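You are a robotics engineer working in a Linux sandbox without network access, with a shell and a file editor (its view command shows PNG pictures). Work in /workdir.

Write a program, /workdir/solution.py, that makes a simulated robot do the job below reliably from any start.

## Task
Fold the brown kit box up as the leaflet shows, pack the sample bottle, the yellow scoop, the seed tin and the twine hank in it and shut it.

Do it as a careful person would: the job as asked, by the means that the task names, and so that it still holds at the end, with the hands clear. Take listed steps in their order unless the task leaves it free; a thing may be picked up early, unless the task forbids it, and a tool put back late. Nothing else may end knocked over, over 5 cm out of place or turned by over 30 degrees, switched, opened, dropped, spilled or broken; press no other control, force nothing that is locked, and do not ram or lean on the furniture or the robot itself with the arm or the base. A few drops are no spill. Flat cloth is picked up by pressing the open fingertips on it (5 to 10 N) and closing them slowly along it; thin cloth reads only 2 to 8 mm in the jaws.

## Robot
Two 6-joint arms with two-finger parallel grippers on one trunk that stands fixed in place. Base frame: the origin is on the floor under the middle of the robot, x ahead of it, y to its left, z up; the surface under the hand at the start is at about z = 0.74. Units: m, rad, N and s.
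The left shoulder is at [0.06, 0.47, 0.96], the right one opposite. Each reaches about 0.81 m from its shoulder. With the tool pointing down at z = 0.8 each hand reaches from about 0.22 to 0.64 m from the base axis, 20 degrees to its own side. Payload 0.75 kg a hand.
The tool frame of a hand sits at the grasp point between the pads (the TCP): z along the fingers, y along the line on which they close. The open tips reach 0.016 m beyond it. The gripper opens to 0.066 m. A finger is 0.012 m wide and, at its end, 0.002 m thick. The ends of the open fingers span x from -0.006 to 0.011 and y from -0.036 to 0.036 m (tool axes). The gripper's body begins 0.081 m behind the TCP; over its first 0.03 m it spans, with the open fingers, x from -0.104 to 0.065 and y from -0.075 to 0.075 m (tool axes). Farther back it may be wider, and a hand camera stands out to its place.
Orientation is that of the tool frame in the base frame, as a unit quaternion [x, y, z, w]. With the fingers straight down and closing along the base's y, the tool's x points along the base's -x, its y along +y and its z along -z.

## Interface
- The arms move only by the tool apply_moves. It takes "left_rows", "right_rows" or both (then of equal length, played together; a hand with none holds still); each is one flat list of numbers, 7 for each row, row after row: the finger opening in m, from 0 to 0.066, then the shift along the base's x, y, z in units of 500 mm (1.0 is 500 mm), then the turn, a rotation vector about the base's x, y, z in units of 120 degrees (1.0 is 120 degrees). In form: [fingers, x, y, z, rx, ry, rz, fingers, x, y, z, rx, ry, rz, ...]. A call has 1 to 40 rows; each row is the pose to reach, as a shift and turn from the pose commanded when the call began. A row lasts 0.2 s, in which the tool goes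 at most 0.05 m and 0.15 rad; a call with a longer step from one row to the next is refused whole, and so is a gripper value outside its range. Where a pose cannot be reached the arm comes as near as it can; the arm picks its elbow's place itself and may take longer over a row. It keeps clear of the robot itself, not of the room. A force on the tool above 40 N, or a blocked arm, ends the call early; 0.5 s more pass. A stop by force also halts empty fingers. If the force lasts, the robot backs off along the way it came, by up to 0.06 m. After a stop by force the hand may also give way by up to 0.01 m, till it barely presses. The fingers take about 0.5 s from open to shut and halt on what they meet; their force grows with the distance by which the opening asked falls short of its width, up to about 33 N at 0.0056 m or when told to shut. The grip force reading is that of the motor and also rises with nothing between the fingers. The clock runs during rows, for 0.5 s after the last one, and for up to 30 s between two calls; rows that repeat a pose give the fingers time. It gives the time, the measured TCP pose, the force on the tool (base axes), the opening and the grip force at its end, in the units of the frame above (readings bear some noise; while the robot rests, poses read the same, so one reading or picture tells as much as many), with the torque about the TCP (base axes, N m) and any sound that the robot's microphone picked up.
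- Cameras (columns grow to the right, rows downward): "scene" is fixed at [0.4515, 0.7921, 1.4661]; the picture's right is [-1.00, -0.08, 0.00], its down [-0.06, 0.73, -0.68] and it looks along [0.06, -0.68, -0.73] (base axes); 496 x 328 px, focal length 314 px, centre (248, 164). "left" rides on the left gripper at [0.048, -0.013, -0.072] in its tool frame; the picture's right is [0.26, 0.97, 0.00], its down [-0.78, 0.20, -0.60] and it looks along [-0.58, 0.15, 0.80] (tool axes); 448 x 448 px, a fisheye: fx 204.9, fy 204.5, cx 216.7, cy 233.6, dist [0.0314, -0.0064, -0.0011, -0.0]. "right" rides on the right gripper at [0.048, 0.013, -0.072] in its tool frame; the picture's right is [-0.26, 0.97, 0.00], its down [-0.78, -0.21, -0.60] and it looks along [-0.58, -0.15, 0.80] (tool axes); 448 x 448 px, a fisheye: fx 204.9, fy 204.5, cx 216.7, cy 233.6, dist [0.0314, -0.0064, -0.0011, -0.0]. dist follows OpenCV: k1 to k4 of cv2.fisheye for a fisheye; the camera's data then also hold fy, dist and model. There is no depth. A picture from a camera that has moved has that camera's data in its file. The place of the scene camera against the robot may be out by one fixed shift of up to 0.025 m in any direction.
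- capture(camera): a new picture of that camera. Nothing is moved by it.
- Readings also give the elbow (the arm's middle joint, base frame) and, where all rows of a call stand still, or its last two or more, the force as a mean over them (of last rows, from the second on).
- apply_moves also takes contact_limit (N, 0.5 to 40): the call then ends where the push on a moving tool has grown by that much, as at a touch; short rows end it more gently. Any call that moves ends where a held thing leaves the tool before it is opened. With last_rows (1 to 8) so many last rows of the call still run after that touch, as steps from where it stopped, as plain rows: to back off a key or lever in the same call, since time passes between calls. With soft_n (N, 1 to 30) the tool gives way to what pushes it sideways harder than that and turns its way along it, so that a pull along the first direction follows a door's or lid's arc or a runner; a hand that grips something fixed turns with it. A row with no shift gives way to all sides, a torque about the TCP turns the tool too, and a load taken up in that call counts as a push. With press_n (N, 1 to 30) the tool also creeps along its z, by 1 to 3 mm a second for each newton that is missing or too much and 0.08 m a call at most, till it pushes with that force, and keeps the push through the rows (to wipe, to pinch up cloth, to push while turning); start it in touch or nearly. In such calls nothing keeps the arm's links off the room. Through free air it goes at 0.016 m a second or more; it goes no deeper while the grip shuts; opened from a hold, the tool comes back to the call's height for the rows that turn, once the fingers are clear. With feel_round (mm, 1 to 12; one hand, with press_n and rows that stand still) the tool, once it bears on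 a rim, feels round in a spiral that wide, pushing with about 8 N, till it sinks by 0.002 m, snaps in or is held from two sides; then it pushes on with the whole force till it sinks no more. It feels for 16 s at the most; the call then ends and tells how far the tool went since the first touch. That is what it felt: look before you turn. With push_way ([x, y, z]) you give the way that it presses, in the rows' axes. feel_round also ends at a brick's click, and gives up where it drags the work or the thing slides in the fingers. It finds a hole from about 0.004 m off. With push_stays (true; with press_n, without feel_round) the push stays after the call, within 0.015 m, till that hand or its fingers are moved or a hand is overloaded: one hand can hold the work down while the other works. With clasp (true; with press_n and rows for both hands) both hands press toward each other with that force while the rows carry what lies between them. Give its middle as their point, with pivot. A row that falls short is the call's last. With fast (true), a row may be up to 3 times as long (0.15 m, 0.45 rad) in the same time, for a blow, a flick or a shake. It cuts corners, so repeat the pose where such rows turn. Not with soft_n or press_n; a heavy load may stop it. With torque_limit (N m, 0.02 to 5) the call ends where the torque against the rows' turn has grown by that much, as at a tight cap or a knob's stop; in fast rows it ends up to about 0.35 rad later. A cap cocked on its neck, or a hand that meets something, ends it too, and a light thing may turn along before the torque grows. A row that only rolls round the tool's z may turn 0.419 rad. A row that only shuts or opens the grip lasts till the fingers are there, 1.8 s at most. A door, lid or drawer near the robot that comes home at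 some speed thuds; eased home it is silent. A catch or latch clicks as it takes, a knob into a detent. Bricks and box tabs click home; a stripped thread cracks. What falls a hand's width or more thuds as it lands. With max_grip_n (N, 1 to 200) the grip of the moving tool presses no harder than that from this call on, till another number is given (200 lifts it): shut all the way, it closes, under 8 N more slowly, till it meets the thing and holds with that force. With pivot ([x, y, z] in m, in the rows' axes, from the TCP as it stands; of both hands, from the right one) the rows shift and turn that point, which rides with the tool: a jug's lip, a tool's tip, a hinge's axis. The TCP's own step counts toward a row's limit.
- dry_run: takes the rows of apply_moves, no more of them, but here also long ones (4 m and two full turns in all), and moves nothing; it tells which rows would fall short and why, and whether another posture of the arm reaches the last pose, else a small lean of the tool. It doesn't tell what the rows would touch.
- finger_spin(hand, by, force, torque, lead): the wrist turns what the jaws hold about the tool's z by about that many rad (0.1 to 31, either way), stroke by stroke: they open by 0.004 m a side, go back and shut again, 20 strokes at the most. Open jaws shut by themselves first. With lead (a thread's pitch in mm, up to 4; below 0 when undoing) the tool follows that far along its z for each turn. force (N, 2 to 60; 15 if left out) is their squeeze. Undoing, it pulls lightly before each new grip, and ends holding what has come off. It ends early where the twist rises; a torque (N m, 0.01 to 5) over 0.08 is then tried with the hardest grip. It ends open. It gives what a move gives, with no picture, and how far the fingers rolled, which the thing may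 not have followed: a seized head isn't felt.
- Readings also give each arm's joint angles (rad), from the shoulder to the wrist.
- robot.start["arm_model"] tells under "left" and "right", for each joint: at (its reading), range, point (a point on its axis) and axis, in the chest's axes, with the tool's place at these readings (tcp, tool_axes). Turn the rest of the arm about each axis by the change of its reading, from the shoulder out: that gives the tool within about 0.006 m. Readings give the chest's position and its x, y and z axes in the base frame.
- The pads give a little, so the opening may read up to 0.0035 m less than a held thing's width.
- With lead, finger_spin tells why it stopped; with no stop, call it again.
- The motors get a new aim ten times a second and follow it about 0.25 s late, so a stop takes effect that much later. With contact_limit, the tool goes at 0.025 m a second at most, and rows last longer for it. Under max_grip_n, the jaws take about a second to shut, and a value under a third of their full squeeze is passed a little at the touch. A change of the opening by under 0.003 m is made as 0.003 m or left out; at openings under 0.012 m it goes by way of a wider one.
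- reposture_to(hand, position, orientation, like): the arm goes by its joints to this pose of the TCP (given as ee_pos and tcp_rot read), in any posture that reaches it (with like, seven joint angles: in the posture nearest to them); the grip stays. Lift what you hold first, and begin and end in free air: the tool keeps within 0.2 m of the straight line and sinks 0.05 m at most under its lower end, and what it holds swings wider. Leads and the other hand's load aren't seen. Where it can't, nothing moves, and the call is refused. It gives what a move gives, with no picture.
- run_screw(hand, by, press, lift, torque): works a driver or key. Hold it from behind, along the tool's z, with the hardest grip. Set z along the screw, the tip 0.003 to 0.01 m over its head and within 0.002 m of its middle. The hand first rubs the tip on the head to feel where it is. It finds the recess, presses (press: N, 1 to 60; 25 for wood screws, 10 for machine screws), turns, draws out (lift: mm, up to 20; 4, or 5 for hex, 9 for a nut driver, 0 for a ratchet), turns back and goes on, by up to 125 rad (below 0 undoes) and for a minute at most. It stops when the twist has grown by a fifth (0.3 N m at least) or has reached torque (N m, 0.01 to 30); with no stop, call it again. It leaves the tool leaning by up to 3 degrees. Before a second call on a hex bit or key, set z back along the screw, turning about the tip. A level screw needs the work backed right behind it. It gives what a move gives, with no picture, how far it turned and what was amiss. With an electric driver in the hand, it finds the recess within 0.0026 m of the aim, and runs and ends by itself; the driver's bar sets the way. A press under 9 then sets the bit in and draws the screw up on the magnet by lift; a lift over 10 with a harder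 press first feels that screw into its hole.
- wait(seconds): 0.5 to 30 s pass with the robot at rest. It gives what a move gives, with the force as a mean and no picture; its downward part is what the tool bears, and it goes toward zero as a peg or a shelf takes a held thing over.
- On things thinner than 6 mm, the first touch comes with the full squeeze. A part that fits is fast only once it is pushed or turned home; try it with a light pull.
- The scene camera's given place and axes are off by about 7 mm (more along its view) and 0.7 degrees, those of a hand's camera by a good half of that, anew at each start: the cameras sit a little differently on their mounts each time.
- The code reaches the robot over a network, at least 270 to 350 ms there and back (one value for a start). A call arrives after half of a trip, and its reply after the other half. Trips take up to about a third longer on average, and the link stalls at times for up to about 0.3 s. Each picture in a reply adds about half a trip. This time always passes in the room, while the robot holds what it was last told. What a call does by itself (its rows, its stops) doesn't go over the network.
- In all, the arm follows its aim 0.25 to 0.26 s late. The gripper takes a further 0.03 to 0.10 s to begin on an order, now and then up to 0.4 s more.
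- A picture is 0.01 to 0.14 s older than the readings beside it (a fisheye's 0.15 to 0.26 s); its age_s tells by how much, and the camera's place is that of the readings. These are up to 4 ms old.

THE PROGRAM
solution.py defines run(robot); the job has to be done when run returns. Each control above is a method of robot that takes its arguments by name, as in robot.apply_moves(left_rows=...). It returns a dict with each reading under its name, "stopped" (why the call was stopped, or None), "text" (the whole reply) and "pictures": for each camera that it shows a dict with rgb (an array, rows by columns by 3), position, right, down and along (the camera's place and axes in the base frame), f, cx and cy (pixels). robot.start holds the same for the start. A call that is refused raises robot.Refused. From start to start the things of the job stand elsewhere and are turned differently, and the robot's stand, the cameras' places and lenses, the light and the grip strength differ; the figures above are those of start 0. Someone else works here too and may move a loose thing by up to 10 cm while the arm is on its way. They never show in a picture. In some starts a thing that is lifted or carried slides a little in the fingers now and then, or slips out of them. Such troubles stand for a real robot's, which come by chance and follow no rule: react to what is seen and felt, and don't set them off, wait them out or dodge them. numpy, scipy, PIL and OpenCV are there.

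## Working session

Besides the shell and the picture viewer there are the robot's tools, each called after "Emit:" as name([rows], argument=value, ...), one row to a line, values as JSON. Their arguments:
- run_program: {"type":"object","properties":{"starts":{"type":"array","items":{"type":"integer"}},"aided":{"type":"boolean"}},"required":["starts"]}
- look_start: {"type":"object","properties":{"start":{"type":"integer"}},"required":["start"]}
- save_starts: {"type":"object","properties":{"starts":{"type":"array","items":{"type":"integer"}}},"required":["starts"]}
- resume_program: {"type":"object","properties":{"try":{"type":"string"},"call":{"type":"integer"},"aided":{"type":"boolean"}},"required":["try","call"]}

Start 0 reads:
clock: 0.0
left_ee_pos: [0.3189, 0.1538, 1.0378]
left_tcp_rot: [0.0, 1.0, 0.004, -0.005]
left_contact_force: [-0.4, 0.5, -0.6]
left_moment: [-0.04, -0.03, 0.0]
left_gripper_width: 0.066
left_grasp_force: 0.1
left_joint angles: [0.885, 0.178, 0.0, 1.417, 0.002, 1.56, 0.883]
left_elbow: [0.1311, 0.3842, 1.2448]
right_ee_pos: [0.3388, -0.1038, 1.0387]
right_tcp_rot: [-0.001, 1.0, -0.006, -0.004]
right_contact_force: [-0.3, -0.3, -0.5]
right_moment: [0.05, -0.06, 0.01]
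right_gripper_width: 0.066
right_grasp_force: 0.0
right_joint angles: [0.92, 0.368, 0.0, 1.136, 0.002, 1.653, 0.918]
right_elbow: [0.1589, -0.3398, 1.2178]
chest position: [0.0002, 0.0, 0.9601]
chest axes: [[1.0, 0.0004, 0.0], [-0.0004, 1.0, 0.0], [0.0, 0.0, 1.0]]
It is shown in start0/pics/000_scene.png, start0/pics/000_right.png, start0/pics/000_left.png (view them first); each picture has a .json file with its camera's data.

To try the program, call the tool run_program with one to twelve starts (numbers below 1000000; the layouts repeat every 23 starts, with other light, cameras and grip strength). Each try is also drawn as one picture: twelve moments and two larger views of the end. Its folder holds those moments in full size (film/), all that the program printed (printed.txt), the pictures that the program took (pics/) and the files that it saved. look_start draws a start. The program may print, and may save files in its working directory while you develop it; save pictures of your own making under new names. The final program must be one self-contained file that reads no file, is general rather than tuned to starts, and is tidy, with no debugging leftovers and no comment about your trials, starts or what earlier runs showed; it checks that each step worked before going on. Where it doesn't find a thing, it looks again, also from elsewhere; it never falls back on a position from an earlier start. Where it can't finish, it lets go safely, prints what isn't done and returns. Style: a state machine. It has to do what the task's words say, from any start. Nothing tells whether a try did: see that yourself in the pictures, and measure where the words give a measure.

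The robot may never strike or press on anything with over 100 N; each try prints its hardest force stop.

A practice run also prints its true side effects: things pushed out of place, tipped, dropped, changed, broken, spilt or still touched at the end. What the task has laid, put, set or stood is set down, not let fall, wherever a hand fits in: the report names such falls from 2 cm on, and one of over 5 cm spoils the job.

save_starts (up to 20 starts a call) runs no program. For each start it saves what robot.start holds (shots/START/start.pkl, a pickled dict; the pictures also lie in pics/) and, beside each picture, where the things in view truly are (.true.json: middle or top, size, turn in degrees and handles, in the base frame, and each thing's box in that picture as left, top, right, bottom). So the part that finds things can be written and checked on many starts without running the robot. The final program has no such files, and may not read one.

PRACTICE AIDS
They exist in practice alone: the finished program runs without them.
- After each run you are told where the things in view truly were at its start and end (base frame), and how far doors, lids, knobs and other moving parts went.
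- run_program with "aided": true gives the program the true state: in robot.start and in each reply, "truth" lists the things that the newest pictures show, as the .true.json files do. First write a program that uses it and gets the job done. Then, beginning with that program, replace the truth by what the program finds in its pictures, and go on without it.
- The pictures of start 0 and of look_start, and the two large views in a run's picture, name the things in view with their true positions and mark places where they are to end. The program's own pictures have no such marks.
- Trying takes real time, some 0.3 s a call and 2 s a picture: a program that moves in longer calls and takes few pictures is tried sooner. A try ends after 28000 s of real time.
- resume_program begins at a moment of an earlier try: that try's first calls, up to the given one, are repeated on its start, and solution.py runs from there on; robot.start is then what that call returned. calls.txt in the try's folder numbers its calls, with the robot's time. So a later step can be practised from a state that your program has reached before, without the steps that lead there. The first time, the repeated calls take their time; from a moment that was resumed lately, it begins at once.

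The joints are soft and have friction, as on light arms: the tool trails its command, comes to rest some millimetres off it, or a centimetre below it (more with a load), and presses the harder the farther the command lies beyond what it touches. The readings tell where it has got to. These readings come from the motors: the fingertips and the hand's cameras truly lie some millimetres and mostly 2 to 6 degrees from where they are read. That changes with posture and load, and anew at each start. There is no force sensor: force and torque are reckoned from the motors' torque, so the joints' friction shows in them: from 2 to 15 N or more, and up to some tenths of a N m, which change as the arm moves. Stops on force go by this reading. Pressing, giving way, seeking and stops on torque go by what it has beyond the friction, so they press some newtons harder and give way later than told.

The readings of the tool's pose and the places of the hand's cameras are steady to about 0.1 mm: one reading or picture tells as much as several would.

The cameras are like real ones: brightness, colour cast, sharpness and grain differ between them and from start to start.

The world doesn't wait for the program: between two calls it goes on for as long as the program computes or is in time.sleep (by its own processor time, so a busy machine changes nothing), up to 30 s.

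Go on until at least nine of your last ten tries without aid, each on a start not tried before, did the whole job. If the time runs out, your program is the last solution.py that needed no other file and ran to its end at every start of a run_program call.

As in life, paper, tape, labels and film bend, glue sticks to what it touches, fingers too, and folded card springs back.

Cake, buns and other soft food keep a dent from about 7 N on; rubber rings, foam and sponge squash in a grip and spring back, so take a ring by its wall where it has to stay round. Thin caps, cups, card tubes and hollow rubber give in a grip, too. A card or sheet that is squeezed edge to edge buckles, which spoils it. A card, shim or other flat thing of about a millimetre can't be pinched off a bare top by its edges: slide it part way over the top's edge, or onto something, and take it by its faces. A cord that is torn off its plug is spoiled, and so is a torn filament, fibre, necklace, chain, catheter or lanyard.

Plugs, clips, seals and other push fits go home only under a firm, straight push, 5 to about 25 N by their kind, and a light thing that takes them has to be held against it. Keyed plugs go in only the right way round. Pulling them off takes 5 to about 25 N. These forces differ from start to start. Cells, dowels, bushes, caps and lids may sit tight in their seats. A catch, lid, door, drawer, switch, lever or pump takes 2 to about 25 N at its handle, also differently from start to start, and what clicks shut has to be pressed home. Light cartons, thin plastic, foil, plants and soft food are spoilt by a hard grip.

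```bash
cd /workdir; ls -laR . | head -50; cat start0/pics/*.json; nproc; free -g; python3 -V; pip list 2>/dev/null
```

```text
.:
total 16
drwxr-xr-x  4 agent agent 4096 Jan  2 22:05 .
drwxr-xr-x 22 root  root  4096 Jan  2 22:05 ..
drwxr-xr-x  2 agent agent 4096 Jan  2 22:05 pics
drwxr-xr-x  3 agent agent 4096 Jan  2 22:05 start0

./pics:
total 8
drwxr-xr-x 2 agent agent 4096 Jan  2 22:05 .
drwxr-xr-x 4 agent agent 4096 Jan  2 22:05 ..

./start0:
total 12
drwxr-xr-x 3 agent agent 4096 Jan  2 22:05 .
drwxr-xr-x 4 agent agent 4096 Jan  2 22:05 ..
drwxr-xr-x 2 agent agent 4096 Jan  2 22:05 pics

./start0/pics:
total 804
drwxr-xr-x 2 agent agent   4096 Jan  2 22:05 .
drwxr-xr-x 3 agent agent   4096 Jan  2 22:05 ..
-rw-r--r-- 1 agent agent    270 Jan  1  1970 000_left.json
-rw-r--r-- 1 agent agent 257668 Jan  1  1970 000_left.png
-rw-r--r-- 1 agent agent    273 Jan  1  1970 000_right.json
-rw-r--r-- 1 agent agent 308145 Jan  1  1970 000_right.png
-rw-r--r-- 1 agent agent    198 Jan  1  1970 000_scene.json
-rw-r--r-- 1 agent agent 231066 Jan  1  1970 000_scene.png
{"position": [0.2713, 0.1403, 1.1093], "right": [-0.256, 0.9666, 0.011], "down": [0.7823, 0.2004, 0.5899], "along": [0.568, 0.1596, -0.8074], "f": 204.9, "cx": 216.7, "cy": 233.6, "fy": 204.5, "dist": [0.0314, -0.0064, -0.0011, -0.0], "model": "fisheye", "age_s": 0.206}{"position": [0.2912, -0.0908, 1.112], "right": [0.2542, 0.967, -0.0148], "down": [0.7826, -0.1967, 0.5906], "along": [0.5683, -0.1617, -0.8068], "f": 204.9, "cx": 216.7, "cy": 233.6, "fy": 204.5, "dist": [0.0314, -0.0064, -0.0011, -0.0], "model": "fisheye", "age_s": 0.22}{"position": [0.4515, 0.7921, 1.4661], "right": [-0.9965, -0.0834, 0.0], "down": [-0.0609, 0.7279, -0.6829], "along": [0.057, -0.6805, -0.7305], "f": 313.8, "cx": 248.0, "cy": 164.0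, "age_s": 0.046}2
               total        used        free      shared  buff/cache   available
Mem:               3           0           3           0           0           3
Swap:              0           0           0
Python 3.13.15
```

View /workdir/start0/pics/000_scene.png

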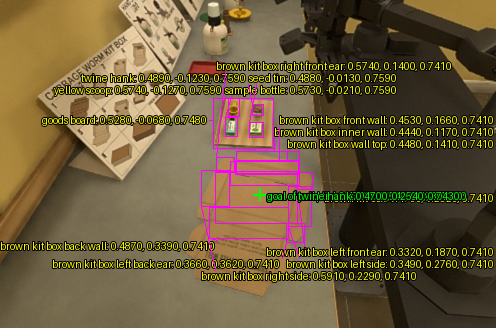

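View /workdir/start0/pics/000_right.png

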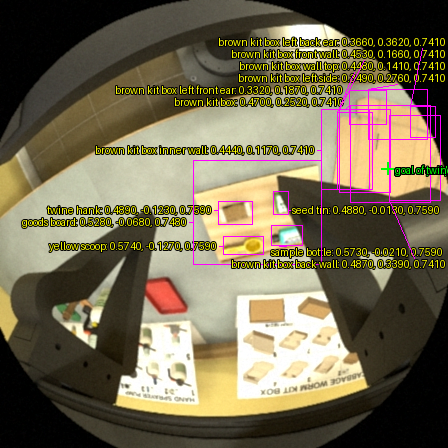

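View /workdir/start0/pics/000_left.png

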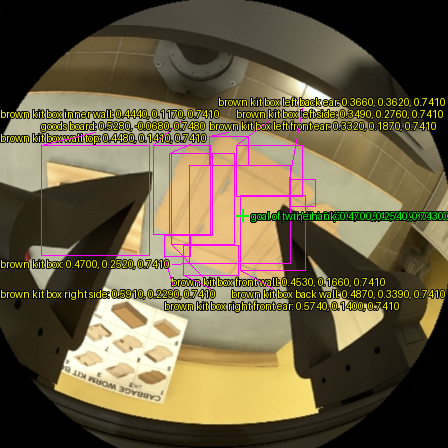

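Emit:
save_starts(starts=[0,1,2,3,4,5,6,7,8,9,10,11])

```text
shots/0: start.pkl, pics/000_scene.true.json, pics/000_right.true.json, pics/000_left.true.json
shots/1: start.pkl, pics/000_scene.true.json, pics/000_right.true.json, pics/000_left.true.json
shots/2: start.pkl, pics/000_scene.true.json, pics/000_right.true.json, pics/000_left.true.json
shots/3: start.pkl, pics/000_scene.true.json, pics/000_right.true.json, pics/000_left.true.json
shots/4: start.pkl, pics/000_scene.true.json, pics/000_right.true.json, pics/000_left.true.json
shots/5: start.pkl, pics/000_scene.true.json, pics/000_right.true.json, pics/000_left.true.json
shots/6: start.pkl, pics/000_scene.true.json, pics/000_right.true.json, pics/000_left.true.json
shots/7: start.pkl, pics/000_scene.true.json, pics/000_right.true.json, pics/000_left.true.json
shots/8: start.pkl, pics/000_scene.true.json, pics/000_right.true.json, pics/000_left.true.json
shots/9: start.pkl, pics/000_scene.true.json, pics/000_right.true.json, pics/000_left.true.json
shots/10: start.pkl, pics/000_scene.true.json, pics/000_right.true.json, pics/000_left.true.json
shots/11: start.pkl, pics/000_scene.true.json, pics/000_right.true.json, pics/000_left.true.json
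```

```bash
cd /workdir; ls -R shots/0; cat shots/0/pics/000_scene.true.json; echo; python3 -c "
import pickle
d=pickle.load(open('shots/0/start.pkl','rb'))
for k,v in d.items():
    if k=='pictures':
        for c,p in v.items():
            print(c,{a:(b if a!='rgb' else b.shape) for a,b in p.items()})
    else: print(k,':',v)
"; python3 -c "
import cv2,scipy,numpy,PIL
print(cv2.__version__,scipy.__version__,numpy.__version__,PIL.__version__)"; python3 -c "import matplotlib"; python3 -c "import mujoco"
```

```text
shots/0:
pics
start.pkl

shots/0/pics:
000_left.json
000_left.png
000_left.true.json
000_right.json
000_right.png
000_right.true.json
000_scene.json
000_scene.png
000_scene.true.json
{"time_s": 0.0, "things": [{"name": "brown kit box", "centre": [0.47, 0.252, 0.741], "size": [0.203, 0.133, 0.003], "yaw": -11.0, "tilt": 0, "foot_top_z": [0.74, 0.743], "box": [215, 171, 297, 223]}, {"name": "sample bottle", "centre": [0.573, -0.021, 0.759], "size": [0.079, 0.036, 0.019], "yaw": -90.0, "tilt": 0, "foot_top_z": [0.75, 0.769], "box": [225, 117, 237, 136]}, {"name": "brown kit box inside", "top": [0.47, 0.254, 0.743], "size": [0.176, 0.096], "yaw": -11.0}, {"name": "yellow scoop", "centre": [0.574, -0.127, 0.759], "size": [0.088, 0.04, 0.019], "yaw": -90.0, "tilt": 0, "foot_top_z": [0.75, 0.769], "box": [228, 98, 239, 116]}, {"name": "seed tin", "centre": [0.488, -0.013, 0.759], "size": [0.06, 0.044, 0.018], "yaw": -90.0, "tilt": 0, "foot_top_z": [0.75, 0.768], "box": [249, 122, 263, 137]}, {"name": "twine hank", "centre": [0.489, -0.123, 0.759], "size": [0.062, 0.035, 0.018], "yaw": -90.0, "tilt": 0, "foot_top_z": [0.75, 0.768], "box": [252, 104, 263, 115]}, {"name": "brown kit box left front ear", "centre": [0.332, 0.187, 0.741], "handles": [[0.337, 0.165, 0.741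]], "moves": "turns", "axis": [-0.98, 0.19, 0.0], "pivot": [0.336, 0.214, 0.741], "now": -0.0, "shut_open": [90.0, 0.0], "box": [297, 172, 312, 189]}, {"name": "brown kit box left side", "centre": [0.349, 0.276, 0.741], "moves": "turns", "axis": [0.19, 0.98, 0.0], "pivot": [0.37, 0.272, 0.741], "now": 0.0, "shut_open": [90.0, 0.0], "box": [288, 186, 311, 226]}, {"name": "brown kit box wall top", "centre": [0.448, 0.141, 0.741], "moves": "turns", "axis": [-0.98, 0.19, 0.0], "pivot": [0.449, 0.145, 0.741], "now": -0.0, "shut_open": [90.0, 0.0], "box": [235, 160, 298, 174]}, {"name": "brown kit box inner wall", "centre": [0.444, 0.117, 0.741], "handles": [[0.441, 0.104, 0.741]], "moves": "turns", "axis": [-0.98, 0.19, 0.0], "pivot": [0.448, 0.138, 0.741], "now": -0.0, "shut_open": [90.0, 0.0], "box": [236, 151, 299, 173]}, {"name": "brown kit box front wall", "centre": [0.453, 0.166, 0.741], "moves": "turns", "axis": [-0.98, 0.19, 0.0], "pivot": [0.457, 0.187, 0.741], "now": -0.0, "shut_open": [90.0, 0.0], "box": [230, 161, 299, 185]}, {"name": "goods board", "centre": [0.528, -0.068, 0.748], "size": [0.25, 0.19, 0.016], "yaw": -90.0, "tilt": 0, "foot_top_z": [0.74, 0.756], "box": [213, 98, 273, 148]}, {"name": "brown kit box left back ear", "centre": [0.366, 0.362, 0.741], "handles": [[0.378, 0.378, 0.741]], "moves": "turns", "axis": [0.98, -0.19, 0.0], "pivot": [0.36, 0.338, 0.741], "now": 0.0, "shut_open": [90.0, 0.0], "box": [286, 223, 304, 242]}, {"name": "brown kit box back wall", "centre": [0.487, 0.339, 0.741], "moves": "turns", "axis": [0.98, -0.19, 0.0], "pivot": [0.482, 0.318, 0.741], "now": -0.0, "shut_open": [90.0, 0.0], "box": [209, 207, 288, 238]}, {"name": "brown kit box right front ear", "centre": [0.574, 0.14, 0.741], "handles": [[0.565, 0.121, 0.741]], "moves":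 "turns", "axis": [-0.98, 0.19, 0.0], "pivot": [0.579, 0.167, 0.741], "now": -0.0, "shut_open": [90.0, 0.0], "box": [216, 157, 234, 172]}, {"name": "brown kit box right side", "centre": [0.591, 0.229, 0.741], "moves": "turns", "axis": [-0.19, -0.98, 0.0], "pivot": [0.57, 0.233, 0.741], "now": 0.0, "shut_open": [90.0, 0.0], "box": [201, 170, 229, 206]}]}
stopped : None
text : clock: 0.0
left_ee_pos: [0.3189, 0.1538, 1.0378]
left_tcp_rot: [0.0, 1.0, 0.004, -0.005]
left_contact_force: [-0.4, 0.5, -0.6]
left_moment: [-0.04, -0.03, 0.0]
left_gripper_width: 0.066
left_grasp_force: 0.1
left_joint angles: [0.885, 0.178, 0.0, 1.417, 0.002, 1.56, 0.883]
left_elbow: [0.1311, 0.3842, 1.2448]
right_ee_pos: [0.3388, -0.1038, 1.0387]
right_tcp_rot: [-0.001, 1.0, -0.006, -0.004]
right_contact_force: [-0.3, -0.3, -0.5]
right_moment: [0.05, -0.06, 0.01]
right_gripper_width: 0.066
right_grasp_force: 0.0
right_joint angles: [0.92, 0.368, 0.0, 1.136, 0.002, 1.653, 0.918]
right_elbow: [0.1589, -0.3398, 1.2178]
chest position: [0.0002, 0.0, 0.9601]
chest axes: [[1.0, 0.0004, 0.0], [-0.0004, 1.0, 0.0], [0.0, 0.0, 1.0]]
clock : 0.0
left_ee_pos : [0.3189, 0.1538, 1.0378]
left_tcp_rot : [0.0, 1.0, 0.004, -0.005]
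left_contact_force : [-0.4, 0.5, -0.6]
left_moment : [-0.04, -0.03, 0.0]
left_gripper_width : 0.066
left_grasp_force : 0.1
left_joint angles : [0.885, 0.178, 0.0, 1.417, 0.002, 1.56, 0.883]
left_elbow : [0.1311, 0.3842, 1.2448]
right_ee_pos : [0.3388, -0.1038, 1.0387]
right_tcp_rot : [-0.001, 1.0, -0.006, -0.004]
right_contact_force : [-0.3, -0.3, -0.5]
right_moment : [0.05, -0.06, 0.01]
right_gripper_width : 0.066
right_grasp_force : 0.0
right_joint angles : [0.92, 0.368, 0.0, 1.136, 0.002, 1.653, 0.918]
right_elbow : [0.1589, -0.3398, 1.2178]
chest position : [0.0002, 0.0, 0.9601]
chest axes : [[1.0, 0.0004, 0.0], [-0.0004, 1.0, 0.0], [0.0, 0.0, 1.0]]
scene {'position': array([0.4515, 0.7921, 1.4661]), 'right': array([-0.9965, -0.0834,  0.    ]), 'down': array([-0.0609,  0.7279, -0.6829]), 'along': array([ 0.057 , -0.6805, -0.7305]), 'f': 313.8, 'cx': 248.0, 'cy': 164.0, 'age_s': 0.046, 'rgb': (328, 496, 3)}
right {'position': array([ 0.2912, -0.0908,  1.112 ]), 'right': array([ 0.2542,  0.967 , -0.0148]), 'down': array([ 0.7826, -0.1967,  0.5906]), 'along': array([ 0.5683, -0.1617, -0.8068]), 'f': 204.9, 'cx': 216.7, 'cy': 233.6, 'fy': 204.5, 'dist': array([ 0.0314, -0.0064, -0.0011, -0.    ]), 'model': 'fisheye', 'age_s': 0.22, 'rgb': (448, 448, 3)}
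left {'position': array([0.2713, 0.1403, 1.1093]), 'right': array([-0.256 ,  0.9666,  0.011 ]), 'down': array([0.7823, 0.2004, 0.5899]), 'along': array([ 0.568 ,  0.1596, -0.8074]), 'f': 204.9, 'cx': 216.7, 'cy': 233.6, 'fy': 204.5, 'dist': array([ 0.0314, -0.0064, -0.0011, -0.    ]), 'model': 'fisheye', 'age_s': 0.206, 'rgb': (448, 448, 3)}
arm_model : {'left': {'at': [0.88453, 0.17785, 0.00017, 1.41651, 0.00227, 1.56102, 0.88261], 'range': [[-3.05433, 3.05433], [-1.81514, 1.22173], [0.0, 0.0], [0.03491, 3.10669], [-3.05433, 3.05433], [-1.8326, 2.19911], [-3.05433, 3.05433]], 'point': [[0.06, 0.47, -0.0481], [0.06, 0.47, 0.0], [0.06, 0.47, 0.0], [0.1308, 0.3836, 0.2847], [0.2575, 0.2289, 0.28], [0.3209, 0.1516, 0.2776], [0.3197, 0.1526, 0.1729]], 'axis': [[0.0, 0.0, -1.0], [0.7736, 0.6337, 0.0], [0.0, 0.0, 0.0], [0.7736, 0.6337, 0.0], [-0.6335, 0.7733, 0.0237], [0.7735, 0.6338, -0.0022], [0.0106, -0.0094, 0.9999]], 'slides': [False, False, False, False, False, False, False], 'tcp': [0.3188, 0.1535, 0.0779], 'tool_axes': [[-1.0, 0.001, 0.0098], [0.0011, 1.0, 0.0094], [-0.0098, 0.0094, -0.9999]]}, 'right': {'at': [0.91944, 0.36844, 0.0, 1.13603, 0.00105, 1.65248, 0.91787], 'range': [[-3.05433, 3.05433], [-1.81514, 1.22173], [0.0, 0.0], [0.03491, 3.10669], [-3.05433, 3.05433], [-1.8326, 2.19911], [-3.05433, 3.05433]], 'point': [[0.06, -0.47, -0.048], [0.06, -0.47, 0.0], [0.06, -0.47, 0.0], [0.1592, -0.3399, 0.2584], [0.2802, -0.1812, 0.2717], [0.3407, -0.1018, 0.2783], [0.3396, -0.103, 0.1736]], 'axis': [[0.0, 0.0, 1.0], [-0.7953, 0.6063, 0.0], [0.0, 0.0, 0.0], [-0.7953, 0.6063, 0.0], [0.6049, 0.7935, 0.0663], [-0.7953, 0.6062, 0.0011], [-0.0102, -0.0115, -0.9999]], 'slides': [False, False, False, False, False, False, False], 'tcp': [0.3387, -0.1041, 0.0786], 'tool_axes':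 [[-1.0, -0.0009, 0.0094], [-0.001, 0.9999, -0.0115], [-0.0094, -0.0115, -0.9999]]}}
4.12.0 1.16.1 2.3.5 12.3.0Traceback (most recent call last):
  File "<string>", line 1, in <module>
    import matplotlib
ModuleNotFoundError: No module named 'matplotlib'
```

```bash
cd /workdir; mkdir -p v; python3 -c "
import cv2,numpy as np
ims=[cv2.imread(f'shots/{i}/pics/000_scene.png') for i in range(12)]
m=np.vstack([np.hstack(ims[i*3:i*3+3]) for i in range(4)])
cv2.imwrite('v/a.png',m)
a=cv2.imread('shots/0/pics/000_scene.png'); cv2.imwrite('v/b.png',cv2.resize(a,None,fx=3,fy=3,interpolation=cv2.INTER_CUBIC))
a=np.hstack([cv2.imread('shots/0/pics/000_left.png'),cv2.imread('shots/0/pics/000_right.png')]); cv2.imwrite('v/c.png',cv2.resize(a,None,fx=2,fy=2,interpolation=cv2.INTER_CUBIC))
"; python3 -c "import mujoco; print(mujoco.__version__)"; python3 -c "
import importlib.metadata as m
print([d.metadata['Name'] for d in m.distributions()])"
```

```text
3.10.0
['opencv-python-headless', 'PyOpenGL', 'scipy', 'pillow', 'fsspec', 'numpy', 'absl-py', 'glfw', 'mujoco', 'etils', 'typing_extensions', 'importlib_resources', 'zipp']
```

View /workdir/v/a.png

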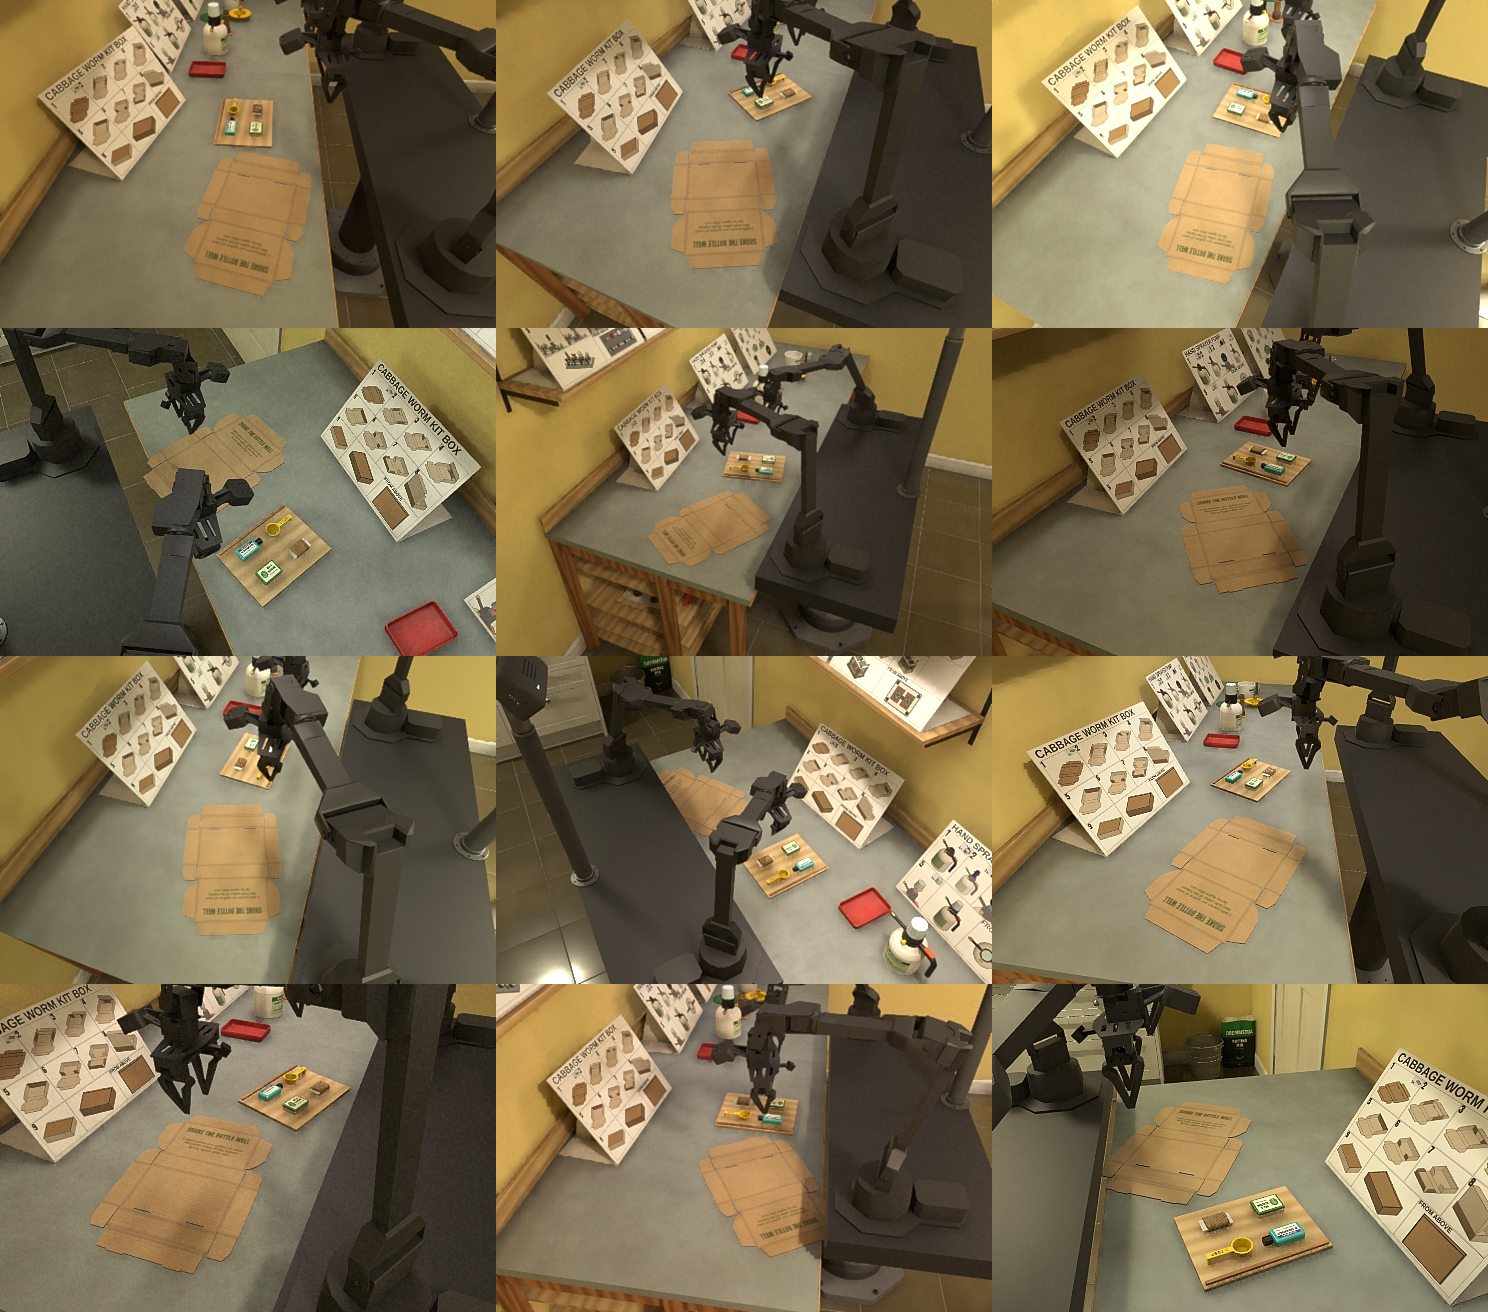

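View /workdir/v/b.png

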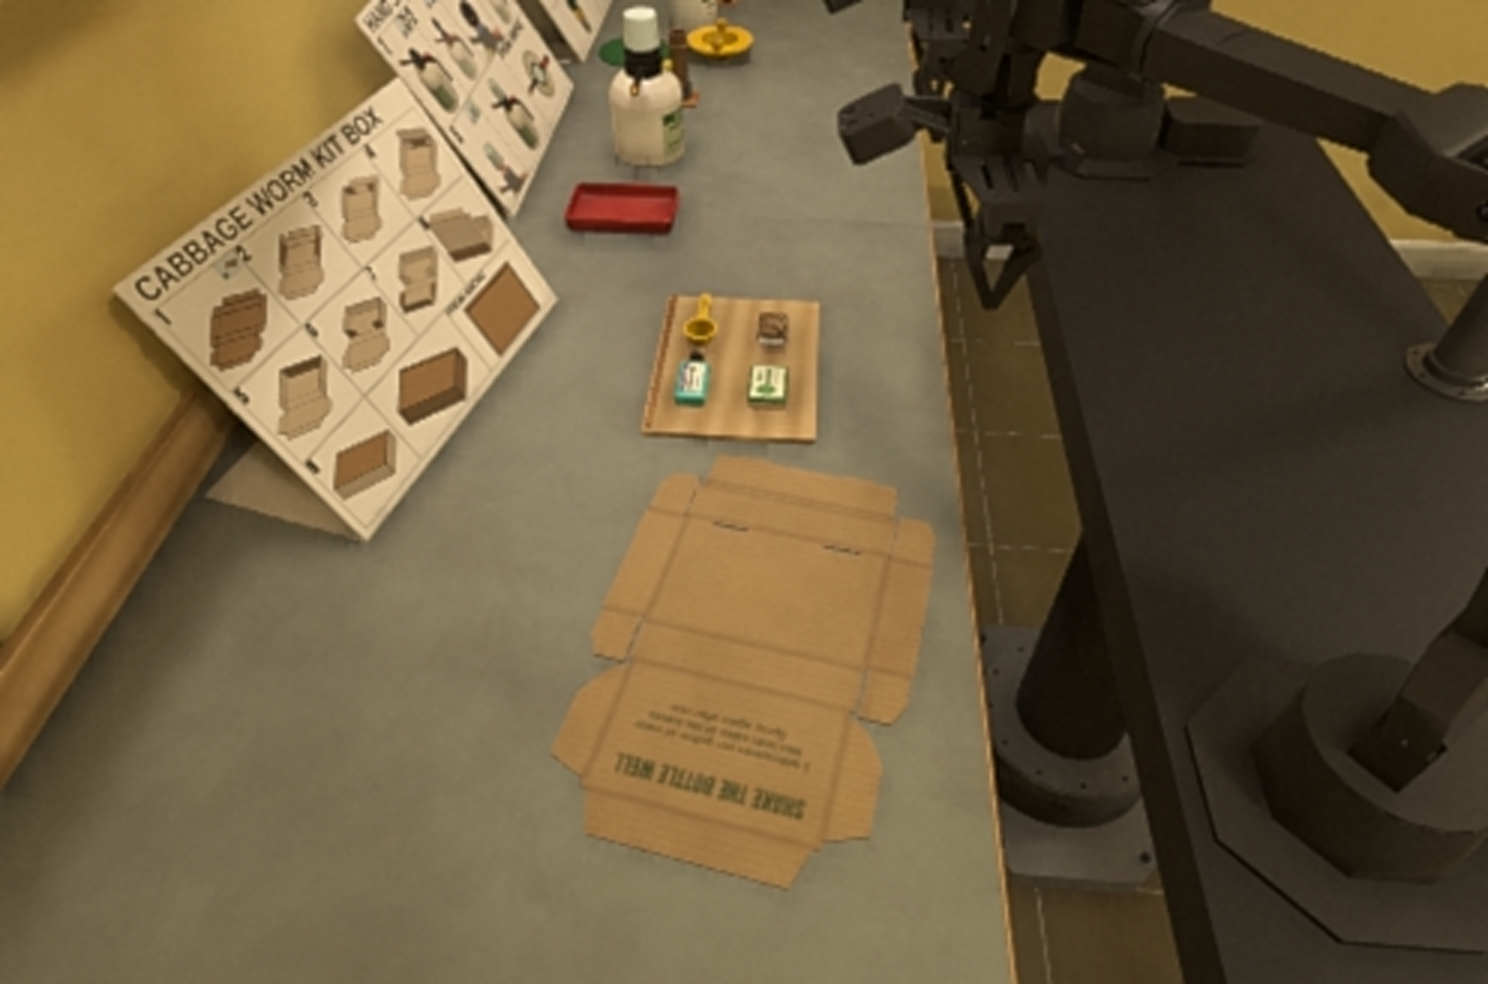

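View /workdir/v/c.png

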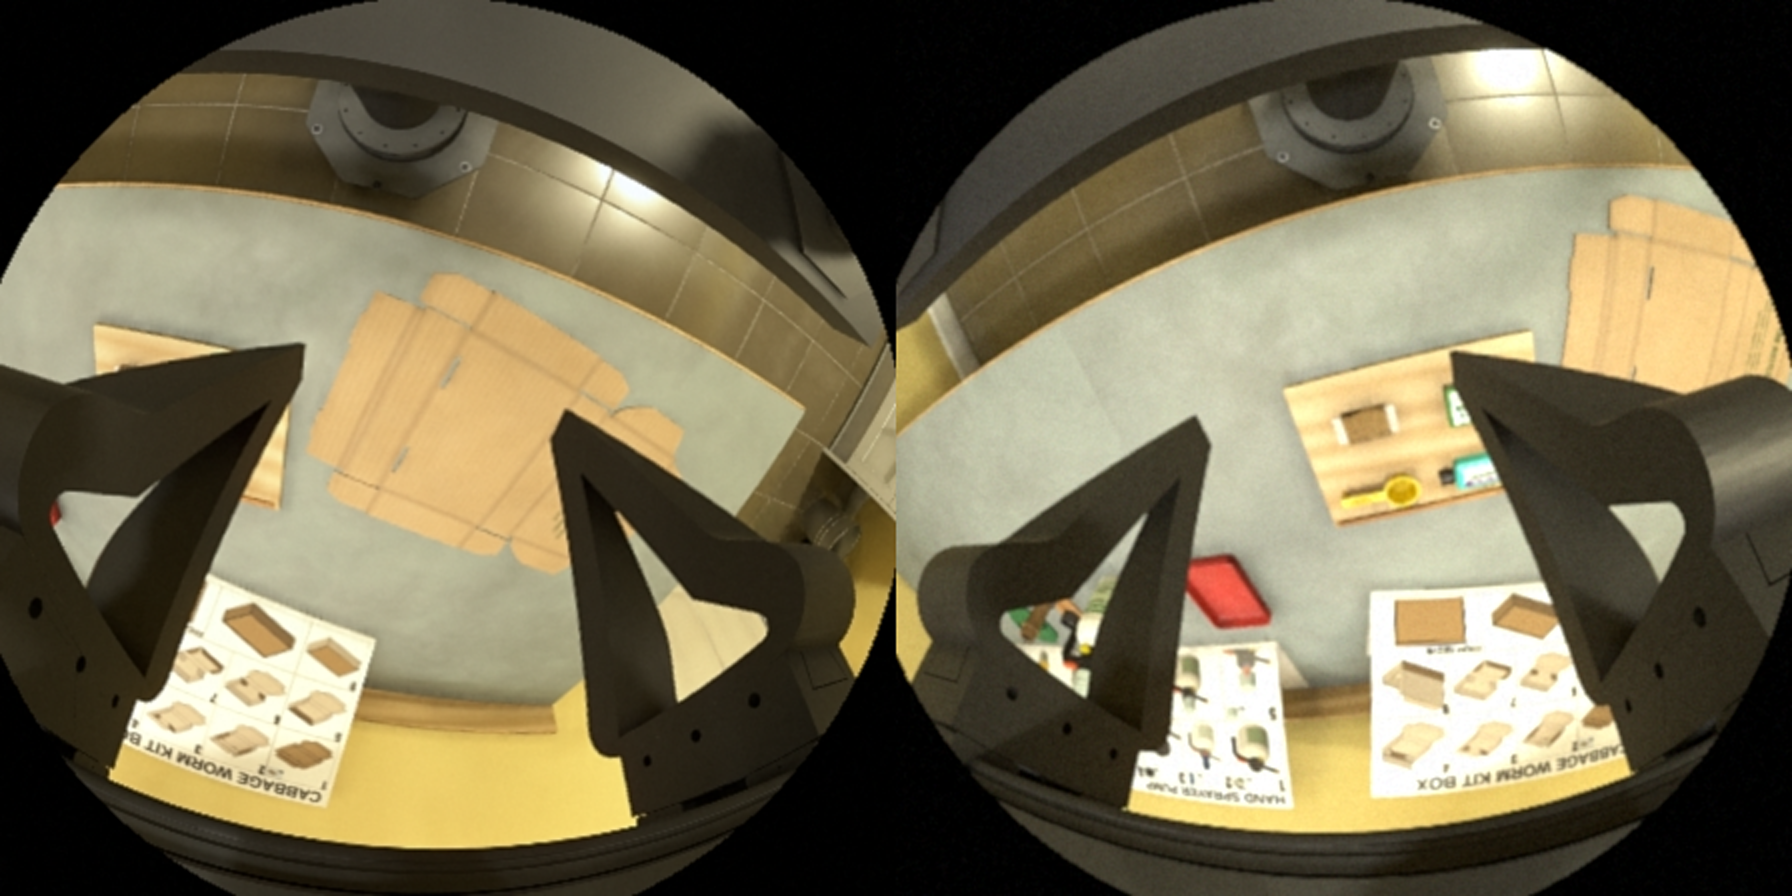

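Emit:
save_starts(starts=[12,13,14,15,16,17,18,19,20,21,22])

```text
shots/12: start.pkl, pics/000_scene.true.json, pics/000_right.true.json, pics/000_left.true.json
shots/13: start.pkl, pics/000_scene.true.json, pics/000_right.true.json, pics/000_left.true.json
shots/14: start.pkl, pics/000_scene.true.json, pics/000_right.true.json, pics/000_left.true.json
shots/15: start.pkl, pics/000_scene.true.json, pics/000_right.true.json, pics/000_left.true.json
shots/16: start.pkl, pics/000_scene.true.json, pics/000_right.true.json, pics/000_left.true.json
shots/17: start.pkl, pics/000_scene.true.json, pics/000_right.true.json, pics/000_left.true.json
shots/18: start.pkl, pics/000_scene.true.json, pics/000_right.true.json, pics/000_left.true.json
shots/19: start.pkl, pics/000_scene.true.json, pics/000_right.true.json, pics/000_left.true.json
shots/20: start.pkl, pics/000_scene.true.json, pics/000_right.true.json, pics/000_left.true.json
shots/21: start.pkl, pics/000_scene.true.json, pics/000_right.true.json, pics/000_left.true.json
shots/22: start.pkl, pics/000_scene.true.json, pics/000_right.true.json, pics/000_left.true.json
```

```bash
cd /workdir; cat > tl.py <<'E'
import json,glob,pickle
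for i in range(23):
    T={}
    for f in glob.glob(f'shots/{i}/pics/*.true.json'):
        for t in json.load(open(f))['things']: T[t['name']]=t
    d=pickle.load(open(f'shots/{i}/start.pkl','rb'))
    b=T['brown kit box']; g=T.get('goods board')
    fw=T['brown kit box front wall']
    print(i,'box',b['centre'],b['size'],b['yaw'],'fw',fw['centre'][:2],'board',g['centre'][:2],g['yaw'],'cam',d['pictures']['scene']['position'],d['pictures']['scene']['f'], d['chest position'])
    if i==0 or 1: print('     ',[(n[:6],T[n]['centre'][:2],T[n]['yaw']) for n in ['sample bottle','yellow scoop','seed tin','twine hank'] if n in T], len(T))
al=set()
for f in glob.glob('shots/*/pics/*.true.json'):
    for t in json.load(open(f))['things']: al.add(t['name'])
print(al)
E
python3 tl.py
```

```text
0 box [0.47, 0.252, 0.741] [0.203, 0.133, 0.003] -11.0 fw [0.453, 0.166] board [0.528, -0.068] -90.0 cam [0.4515 0.7921 1.4661] 313.8 [0.0002, 0.0, 0.9601]
      [('sample', [0.573, -0.021], -90.0), ('yellow', [0.574, -0.127], -90.0), ('seed t', [0.488, -0.013], -90.0), ('twine ', [0.489, -0.123], -90.0)] 16
1 box [0.434, 0.327, 0.741] [0.203, 0.133, 0.003] 26.0 fw [0.473, 0.248] board [0.442, -0.103] -125.0 cam [0.1587 0.8548 1.4788] 321.2 [0.0001, -0.0, 0.96]
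      [('sample', [0.506, -0.09], -125.0), ('yellow', [0.445, -0.178], -125.0), ('seed t', [0.441, -0.035], -125.0), ('twine ', [0.378, -0.125], -125.0)] 16
2 box [0.433, 0.102, 0.741] [0.203, 0.133, 0.003] 13.0 fw [0.453, 0.016] board [0.482, -0.242] -177.0 cam [0.1896 0.4954 1.5921] 307.9 [0.0001, -0.0, 0.9599]
      [('sample', [0.531, -0.285], -177.0), ('yellow', [0.424, -0.291], -177.0), ('seed t', [0.534, -0.199], -177.0), ('twine ', [0.425, -0.206], -177.0)] 16Traceback (most recent call last):
  File "/workdir/tl.py", line 9, in <module>
    print(i,'box',b['centre'],b['size'],b['yaw'],'fw',fw['centre'][:2],'board',g['centre'][:2],g['yaw'],'cam',d['pictures']['scene']['position'],d['pictures']['scene']['f'], d['chest position'])
                                                                               ~^^^^^^^^^^
TypeError: 'NoneType' object is not subscriptable
```

```bash
cd /workdir; cat > tl.py <<'E'
import json,glob,pickle
for i in range(23):
    T={}
    for f in glob.glob(f'shots/{i}/pics/*.true.json'):
        for t in json.load(open(f))['things']: T[t['name']]=t
    d=pickle.load(open(f'shots/{i}/start.pkl','rb'))
    b=T['brown kit box']; g=T.get('goods board',{'centre':[0,0],'yaw':None})
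    fw=T.get('brown kit box front wall',{'centre':[0,0]})
    print(i,'box',b['centre'],b['size'],b['yaw'],'fw',fw['centre'][:2],'board',g['centre'][:2],g['yaw'],'cam',d['pictures']['scene']['position'],d['pictures']['scene']['f'])
    if i==0 or 1: print('     ',[(n[:6],T[n]['centre'][:2],T[n]['yaw']) for n in ['sample bottle','yellow scoop','seed tin','twine hank'] if n in T], len(T))
al=set()
for f in glob.glob('shots/*/pics/*.true.json'):
    for t in json.load(open(f))['things']: al.add(t['name'])
print(al)
E
python3 tl.py;  python3 -c "
import cv2,numpy as np
ims=[cv2.imread(f'shots/{i}/pics/000_scene.png') for i in range(12,23)]
ims.append(ims[0]*0)
m=np.vstack([np.hstack(ims[i*3:i*3+3]) for i in range(4)])
cv2.imwrite('v/a.png',m)"
```

```text
0 box [0.47, 0.252, 0.741] [0.203, 0.133, 0.003] -11.0 fw [0.453, 0.166] board [0.528, -0.068] -90.0 cam [0.4515 0.7921 1.4661] 313.8
      [('sample', [0.573, -0.021], -90.0), ('yellow', [0.574, -0.127], -90.0), ('seed t', [0.488, -0.013], -90.0), ('twine ', [0.489, -0.123], -90.0)] 16
1 box [0.434, 0.327, 0.741] [0.203, 0.133, 0.003] 26.0 fw [0.473, 0.248] board [0.442, -0.103] -125.0 cam [0.1587 0.8548 1.4788] 321.2
      [('sample', [0.506, -0.09], -125.0), ('yellow', [0.445, -0.178], -125.0), ('seed t', [0.441, -0.035], -125.0), ('twine ', [0.378, -0.125], -125.0)] 16
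2 box [0.433, 0.102, 0.741] [0.203, 0.133, 0.003] 13.0 fw [0.453, 0.016] board [0.482, -0.242] -177.0 cam [0.1896 0.4954 1.5921] 307.9
      [('sample', [0.531, -0.285], -177.0), ('yellow', [0.424, -0.291], -177.0), ('seed t', [0.534, -0.199], -177.0), ('twine ', [0.425, -0.206], -177.0)] 16
3 box [0.421, 0.289, 0.741] [0.203, 0.133, 0.003] -76.0 fw [0.335, 0.267] board [0, 0] None cam [ 0.1961 -0.5116  1.8651] 450.6
      [('sample', [0.431, -0.017], 16.0), ('yellow', [0.534, 0.012], 16.0), ('seed t', [0.446, -0.101], 16.0), ('twine ', [0.552, -0.071], 16.0)] 16
4 box [0.412, 0.322, 0.741] [0.203, 0.133, 0.003] -33.0 fw [0.364, 0.248] board [0.424, -0.048] 13.0 cam [-0.1209  1.4464  1.8813] 450.6
      [('sample', [0.368, -0.015], 13.0), ('yellow', [0.472, 0.009], 13.0), ('seed t', [0.379, -0.1], 13.0), ('twine ', [0.486, -0.075], 13.0)] 16
5 box [0.387, 0.262, 0.741] [0.203, 0.133, 0.003] -141.0 fw [0.331, 0.33] board [0.48, -0.152] -7.0 cam [0.0305 1.0845 1.5149] 450.6
      [('sample', [0.439, -0.102], -7.0), ('yellow', [0.545, -0.114], -7.0), ('seed t', [0.421, -0.185], -7.0), ('twine ', [0.53, -0.198], -7.0)] 16
6 box [0.433, 0.147, 0.741] [0.203, 0.133, 0.003] 20.0 fw [0.462, 0.063] board [0.473, -0.235] 86.0 cam [0.2317 0.6051 1.5646] 311.6
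      [('sample', [0.425, -0.279], 86.0), ('yellow', [0.432, -0.173], 86.0), ('seed t', [0.51, -0.293], 86.0), ('twine ', [0.517, -0.183], 86.0)] 16
7 box [0.306, 0.214, 0.741] [0.203, 0.133, 0.003] 30.0 fw [0.351, 0.138] board [0.429, -0.209] -177.0 cam [-0.1673 -1.0152  2.05  ] 450.6
      [('sample', [0.478, -0.252], -177.0), ('yellow', [0.371, -0.257], -177.0), ('seed t', [0.482, -0.166], -177.0), ('twine ', [0.372, -0.172], -177.0)] 16
8 box [0.485, 0.174, 0.741] [0.203, 0.133, 0.003] -22.0 fw [0.452, 0.092] board [0.498, -0.241] -115.0 cam [0.4046 0.7953 1.3361] 321.5
      [('sample', [0.558, -0.217], -115.0), ('yellow', [0.514, -0.314], -115.0), ('seed t', [0.484, -0.174], -115.0), ('twine ', [0.438, -0.274], -115.0)] 16
9 box [0.445, 0.305, 0.741] [0.203, 0.133, 0.003] -176.0 fw [0.439, 0.393] board [0.342, -0.134] -109.0 cam [0.1023 0.7949 1.3726] 415.9
      [('sample', [0.399, -0.105], -109.0), ('yellow', [0.364, -0.206], -109.0), ('seed t', [0.322, -0.069], -109.0), ('twine ', [0.286, -0.173], -109.0)] 16
10 box [0.365, 0.327, 0.741] [0.203, 0.133, 0.003] 30.0 fw [0, 0] board [0.403, 0.033] -1.0 cam [0.2677 1.2577 1.6523] 450.6
      [('sample', [0.358, 0.079], -1.0), ('yellow', [0.464, 0.076], -1.0), ('seed t', [0.347, -0.006], -1.0), ('twine ', [0.457, -0.008], -1.0)] 16
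11 box [0.338, 0.261, 0.741] [0.203, 0.133, 0.003] -27.0 fw [0.298, 0.183] board [0, 0] None cam [ 0.3526 -0.6284  1.3637] 440.0
      [('sample', [0.522, -0.063], -167.0), ('yellow', [0.418, -0.087], -167.0), ('seed t', [0.511, 0.021], -167.0), ('twine ', [0.404, -0.003], -167.0)] 16
12 box [0.392, 0.114, 0.741] [0.203, 0.133, 0.003] -32.0 fw [0.345, 0.039] board [0.385, -0.218] 111.0 cam [ 0.2947 -0.735   1.8916] 450.6
      [('sample', [0.359, -0.277], 111.0), ('yellow', [0.321, -0.177], 111.0), ('seed t', [0.442, -0.255], 111.0), ('twine ', [0.403, -0.152], 111.0)] 16
13 box [0.407, 0.313, 0.741] [0.203, 0.133, 0.003] 143.0 fw [0, 0] board [0.527, -0.023] -5.0 cam [0.1128 0.7459 1.3666] 355.8
      [('sample', [0.485, 0.026], -5.0), ('yellow', [0.591, 0.017], -5.0), ('seed t', [0.469, -0.058], -5.0), ('twine ', [0.578, -0.067], -5.0)] 16
14 box [0.325, 0.322, 0.741] [0.203, 0.133, 0.003] -42.0 fw [0.266, 0.257] board [0.399, -0.064] -4.0 cam [-0.031  -0.2356  1.5907] 422.9
      [('sample', [0.356, -0.016], -4.0), ('yellow', [0.463, -0.023], -4.0), ('seed t', [0.342, -0.1], -4.0), ('twine ', [0.451, -0.108], -4.0)] 16
15 box [0.287, 0.187, 0.741] [0.203, 0.133, 0.003] -33.0 fw [0.239, 0.113] board [0.384, -0.355] 176.0 cam [-0.0866 -0.6669  1.945 ] 450.6
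      [('sample', [0.427, -0.404], 176.0), ('yellow', [0.321, -0.396], 176.0), ('seed t', [0.442, -0.32], 176.0), ('twine ', [0.333, -0.311], 176.0)] 16
16 box [0.385, 0.281, 0.741] [0.203, 0.133, 0.003] 21.0 fw [0.416, 0.198] board [0.389, -0.201] -8.0 cam [ 0.4832 -0.6685  1.4155] 450.6
      [('sample', [0.349, -0.15], -8.0), ('yellow', [0.454, -0.164], -8.0), ('seed t', [0.329, -0.233], -8.0), ('twine ', [0.437, -0.248], -8.0)] 16
17 box [0.467, 0.322, 0.741] [0.203, 0.133, 0.003] 29.0 fw [0.51, 0.245] board [0, 0] None cam [0.1271 0.848  1.4531] 298.9
      [('sample', [0.611, -0.046], -109.0), ('yellow', [0.576, -0.147], -109.0), ('seed t', [0.534, -0.011], -109.0), ('twine ', [0.498, -0.115], -109.0)] 16
18 box [0.497, 0.222, 0.741] [0.203, 0.133, 0.003] -29.0 fw [0.454, 0.145] board [0.553, -0.272] 114.0 cam [0.4175 0.6278 1.59  ] 299.4
      [('sample', [0.531, -0.333], 114.0), ('yellow', [0.488, -0.236], 114.0), ('seed t', [0.612, -0.306], 114.0), ('twine ', [0.567, -0.205], 114.0)] 16
19 box [0.451, 0.169, 0.741] [0.203, 0.133, 0.003] -36.0 fw [0.399, 0.098] board [0.552, -0.226] 27.0 cam [0.2054 0.5502 1.5226] 306.3
      [('sample', [0.491, -0.206], 27.0), ('yellow', [0.586, -0.159], 27.0), ('seed t', [0.521, -0.286], 27.0), ('twine ', [0.62, -0.237], 27.0)] 16
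20 box [0.452, 0.302, 0.741] [0.203, 0.133, 0.003] -180.0 fw [0.452, 0.391] board [0, 0] None cam [ 0.2592 -0.9618  1.6247] 450.6
      [('sample', [0.447, -0.121], -54.0), ('yellow', [0.51, -0.207], -54.0), ('seed t', [0.373, -0.164], -54.0), ('twine ', [0.438, -0.253], -54.0)] 16
21 box [0.356, 0.349, 0.741] [0.203, 0.133, 0.003] -171.0 fw [0.343, 0.436] board [0, 0] None cam [ 0.3277 -0.4723  1.5635] 342.7
      [('sample', [0.475, -0.239], 162.0), ('yellow', [0.373, -0.207], 162.0), ('seed t', [0.508, -0.161], 162.0), ('twine ', [0.404, -0.128], 162.0)] 16
22 box [0.426, 0.195, 0.741] [0.203, 0.133, 0.003] -47.0 fw [0.362, 0.135] board [0.424, -0.176] -62.0 cam [-0.0032 -0.2612  1.5293] 388.6
      [('sample', [0.441, -0.113], -62.0), ('yellow', [0.492, -0.207], -62.0), ('seed t', [0.362, -0.146], -62.0), ('twine ', [0.415, -0.243], -62.0)] 16
{'yellow scoop', 'brown kit box right back ear', 'brown kit box left back ear', 'brown kit box', 'brown kit box left front ear', 'brown kit box right front ear', 'brown kit box inner wall', 'red tray', 'seed tin', 'brown kit box inside', 'brown kit box right side', 'brown kit box front wall', 'brown kit box wall top', 'goods board', 'brown kit box left side', 'twine hank', 'sample bottle', 'brown kit box left lid wing', 'brown kit box lid flap', 'brown kit box back wall', 'brown kit box lid', 'brown kit box right lid wing'}
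```

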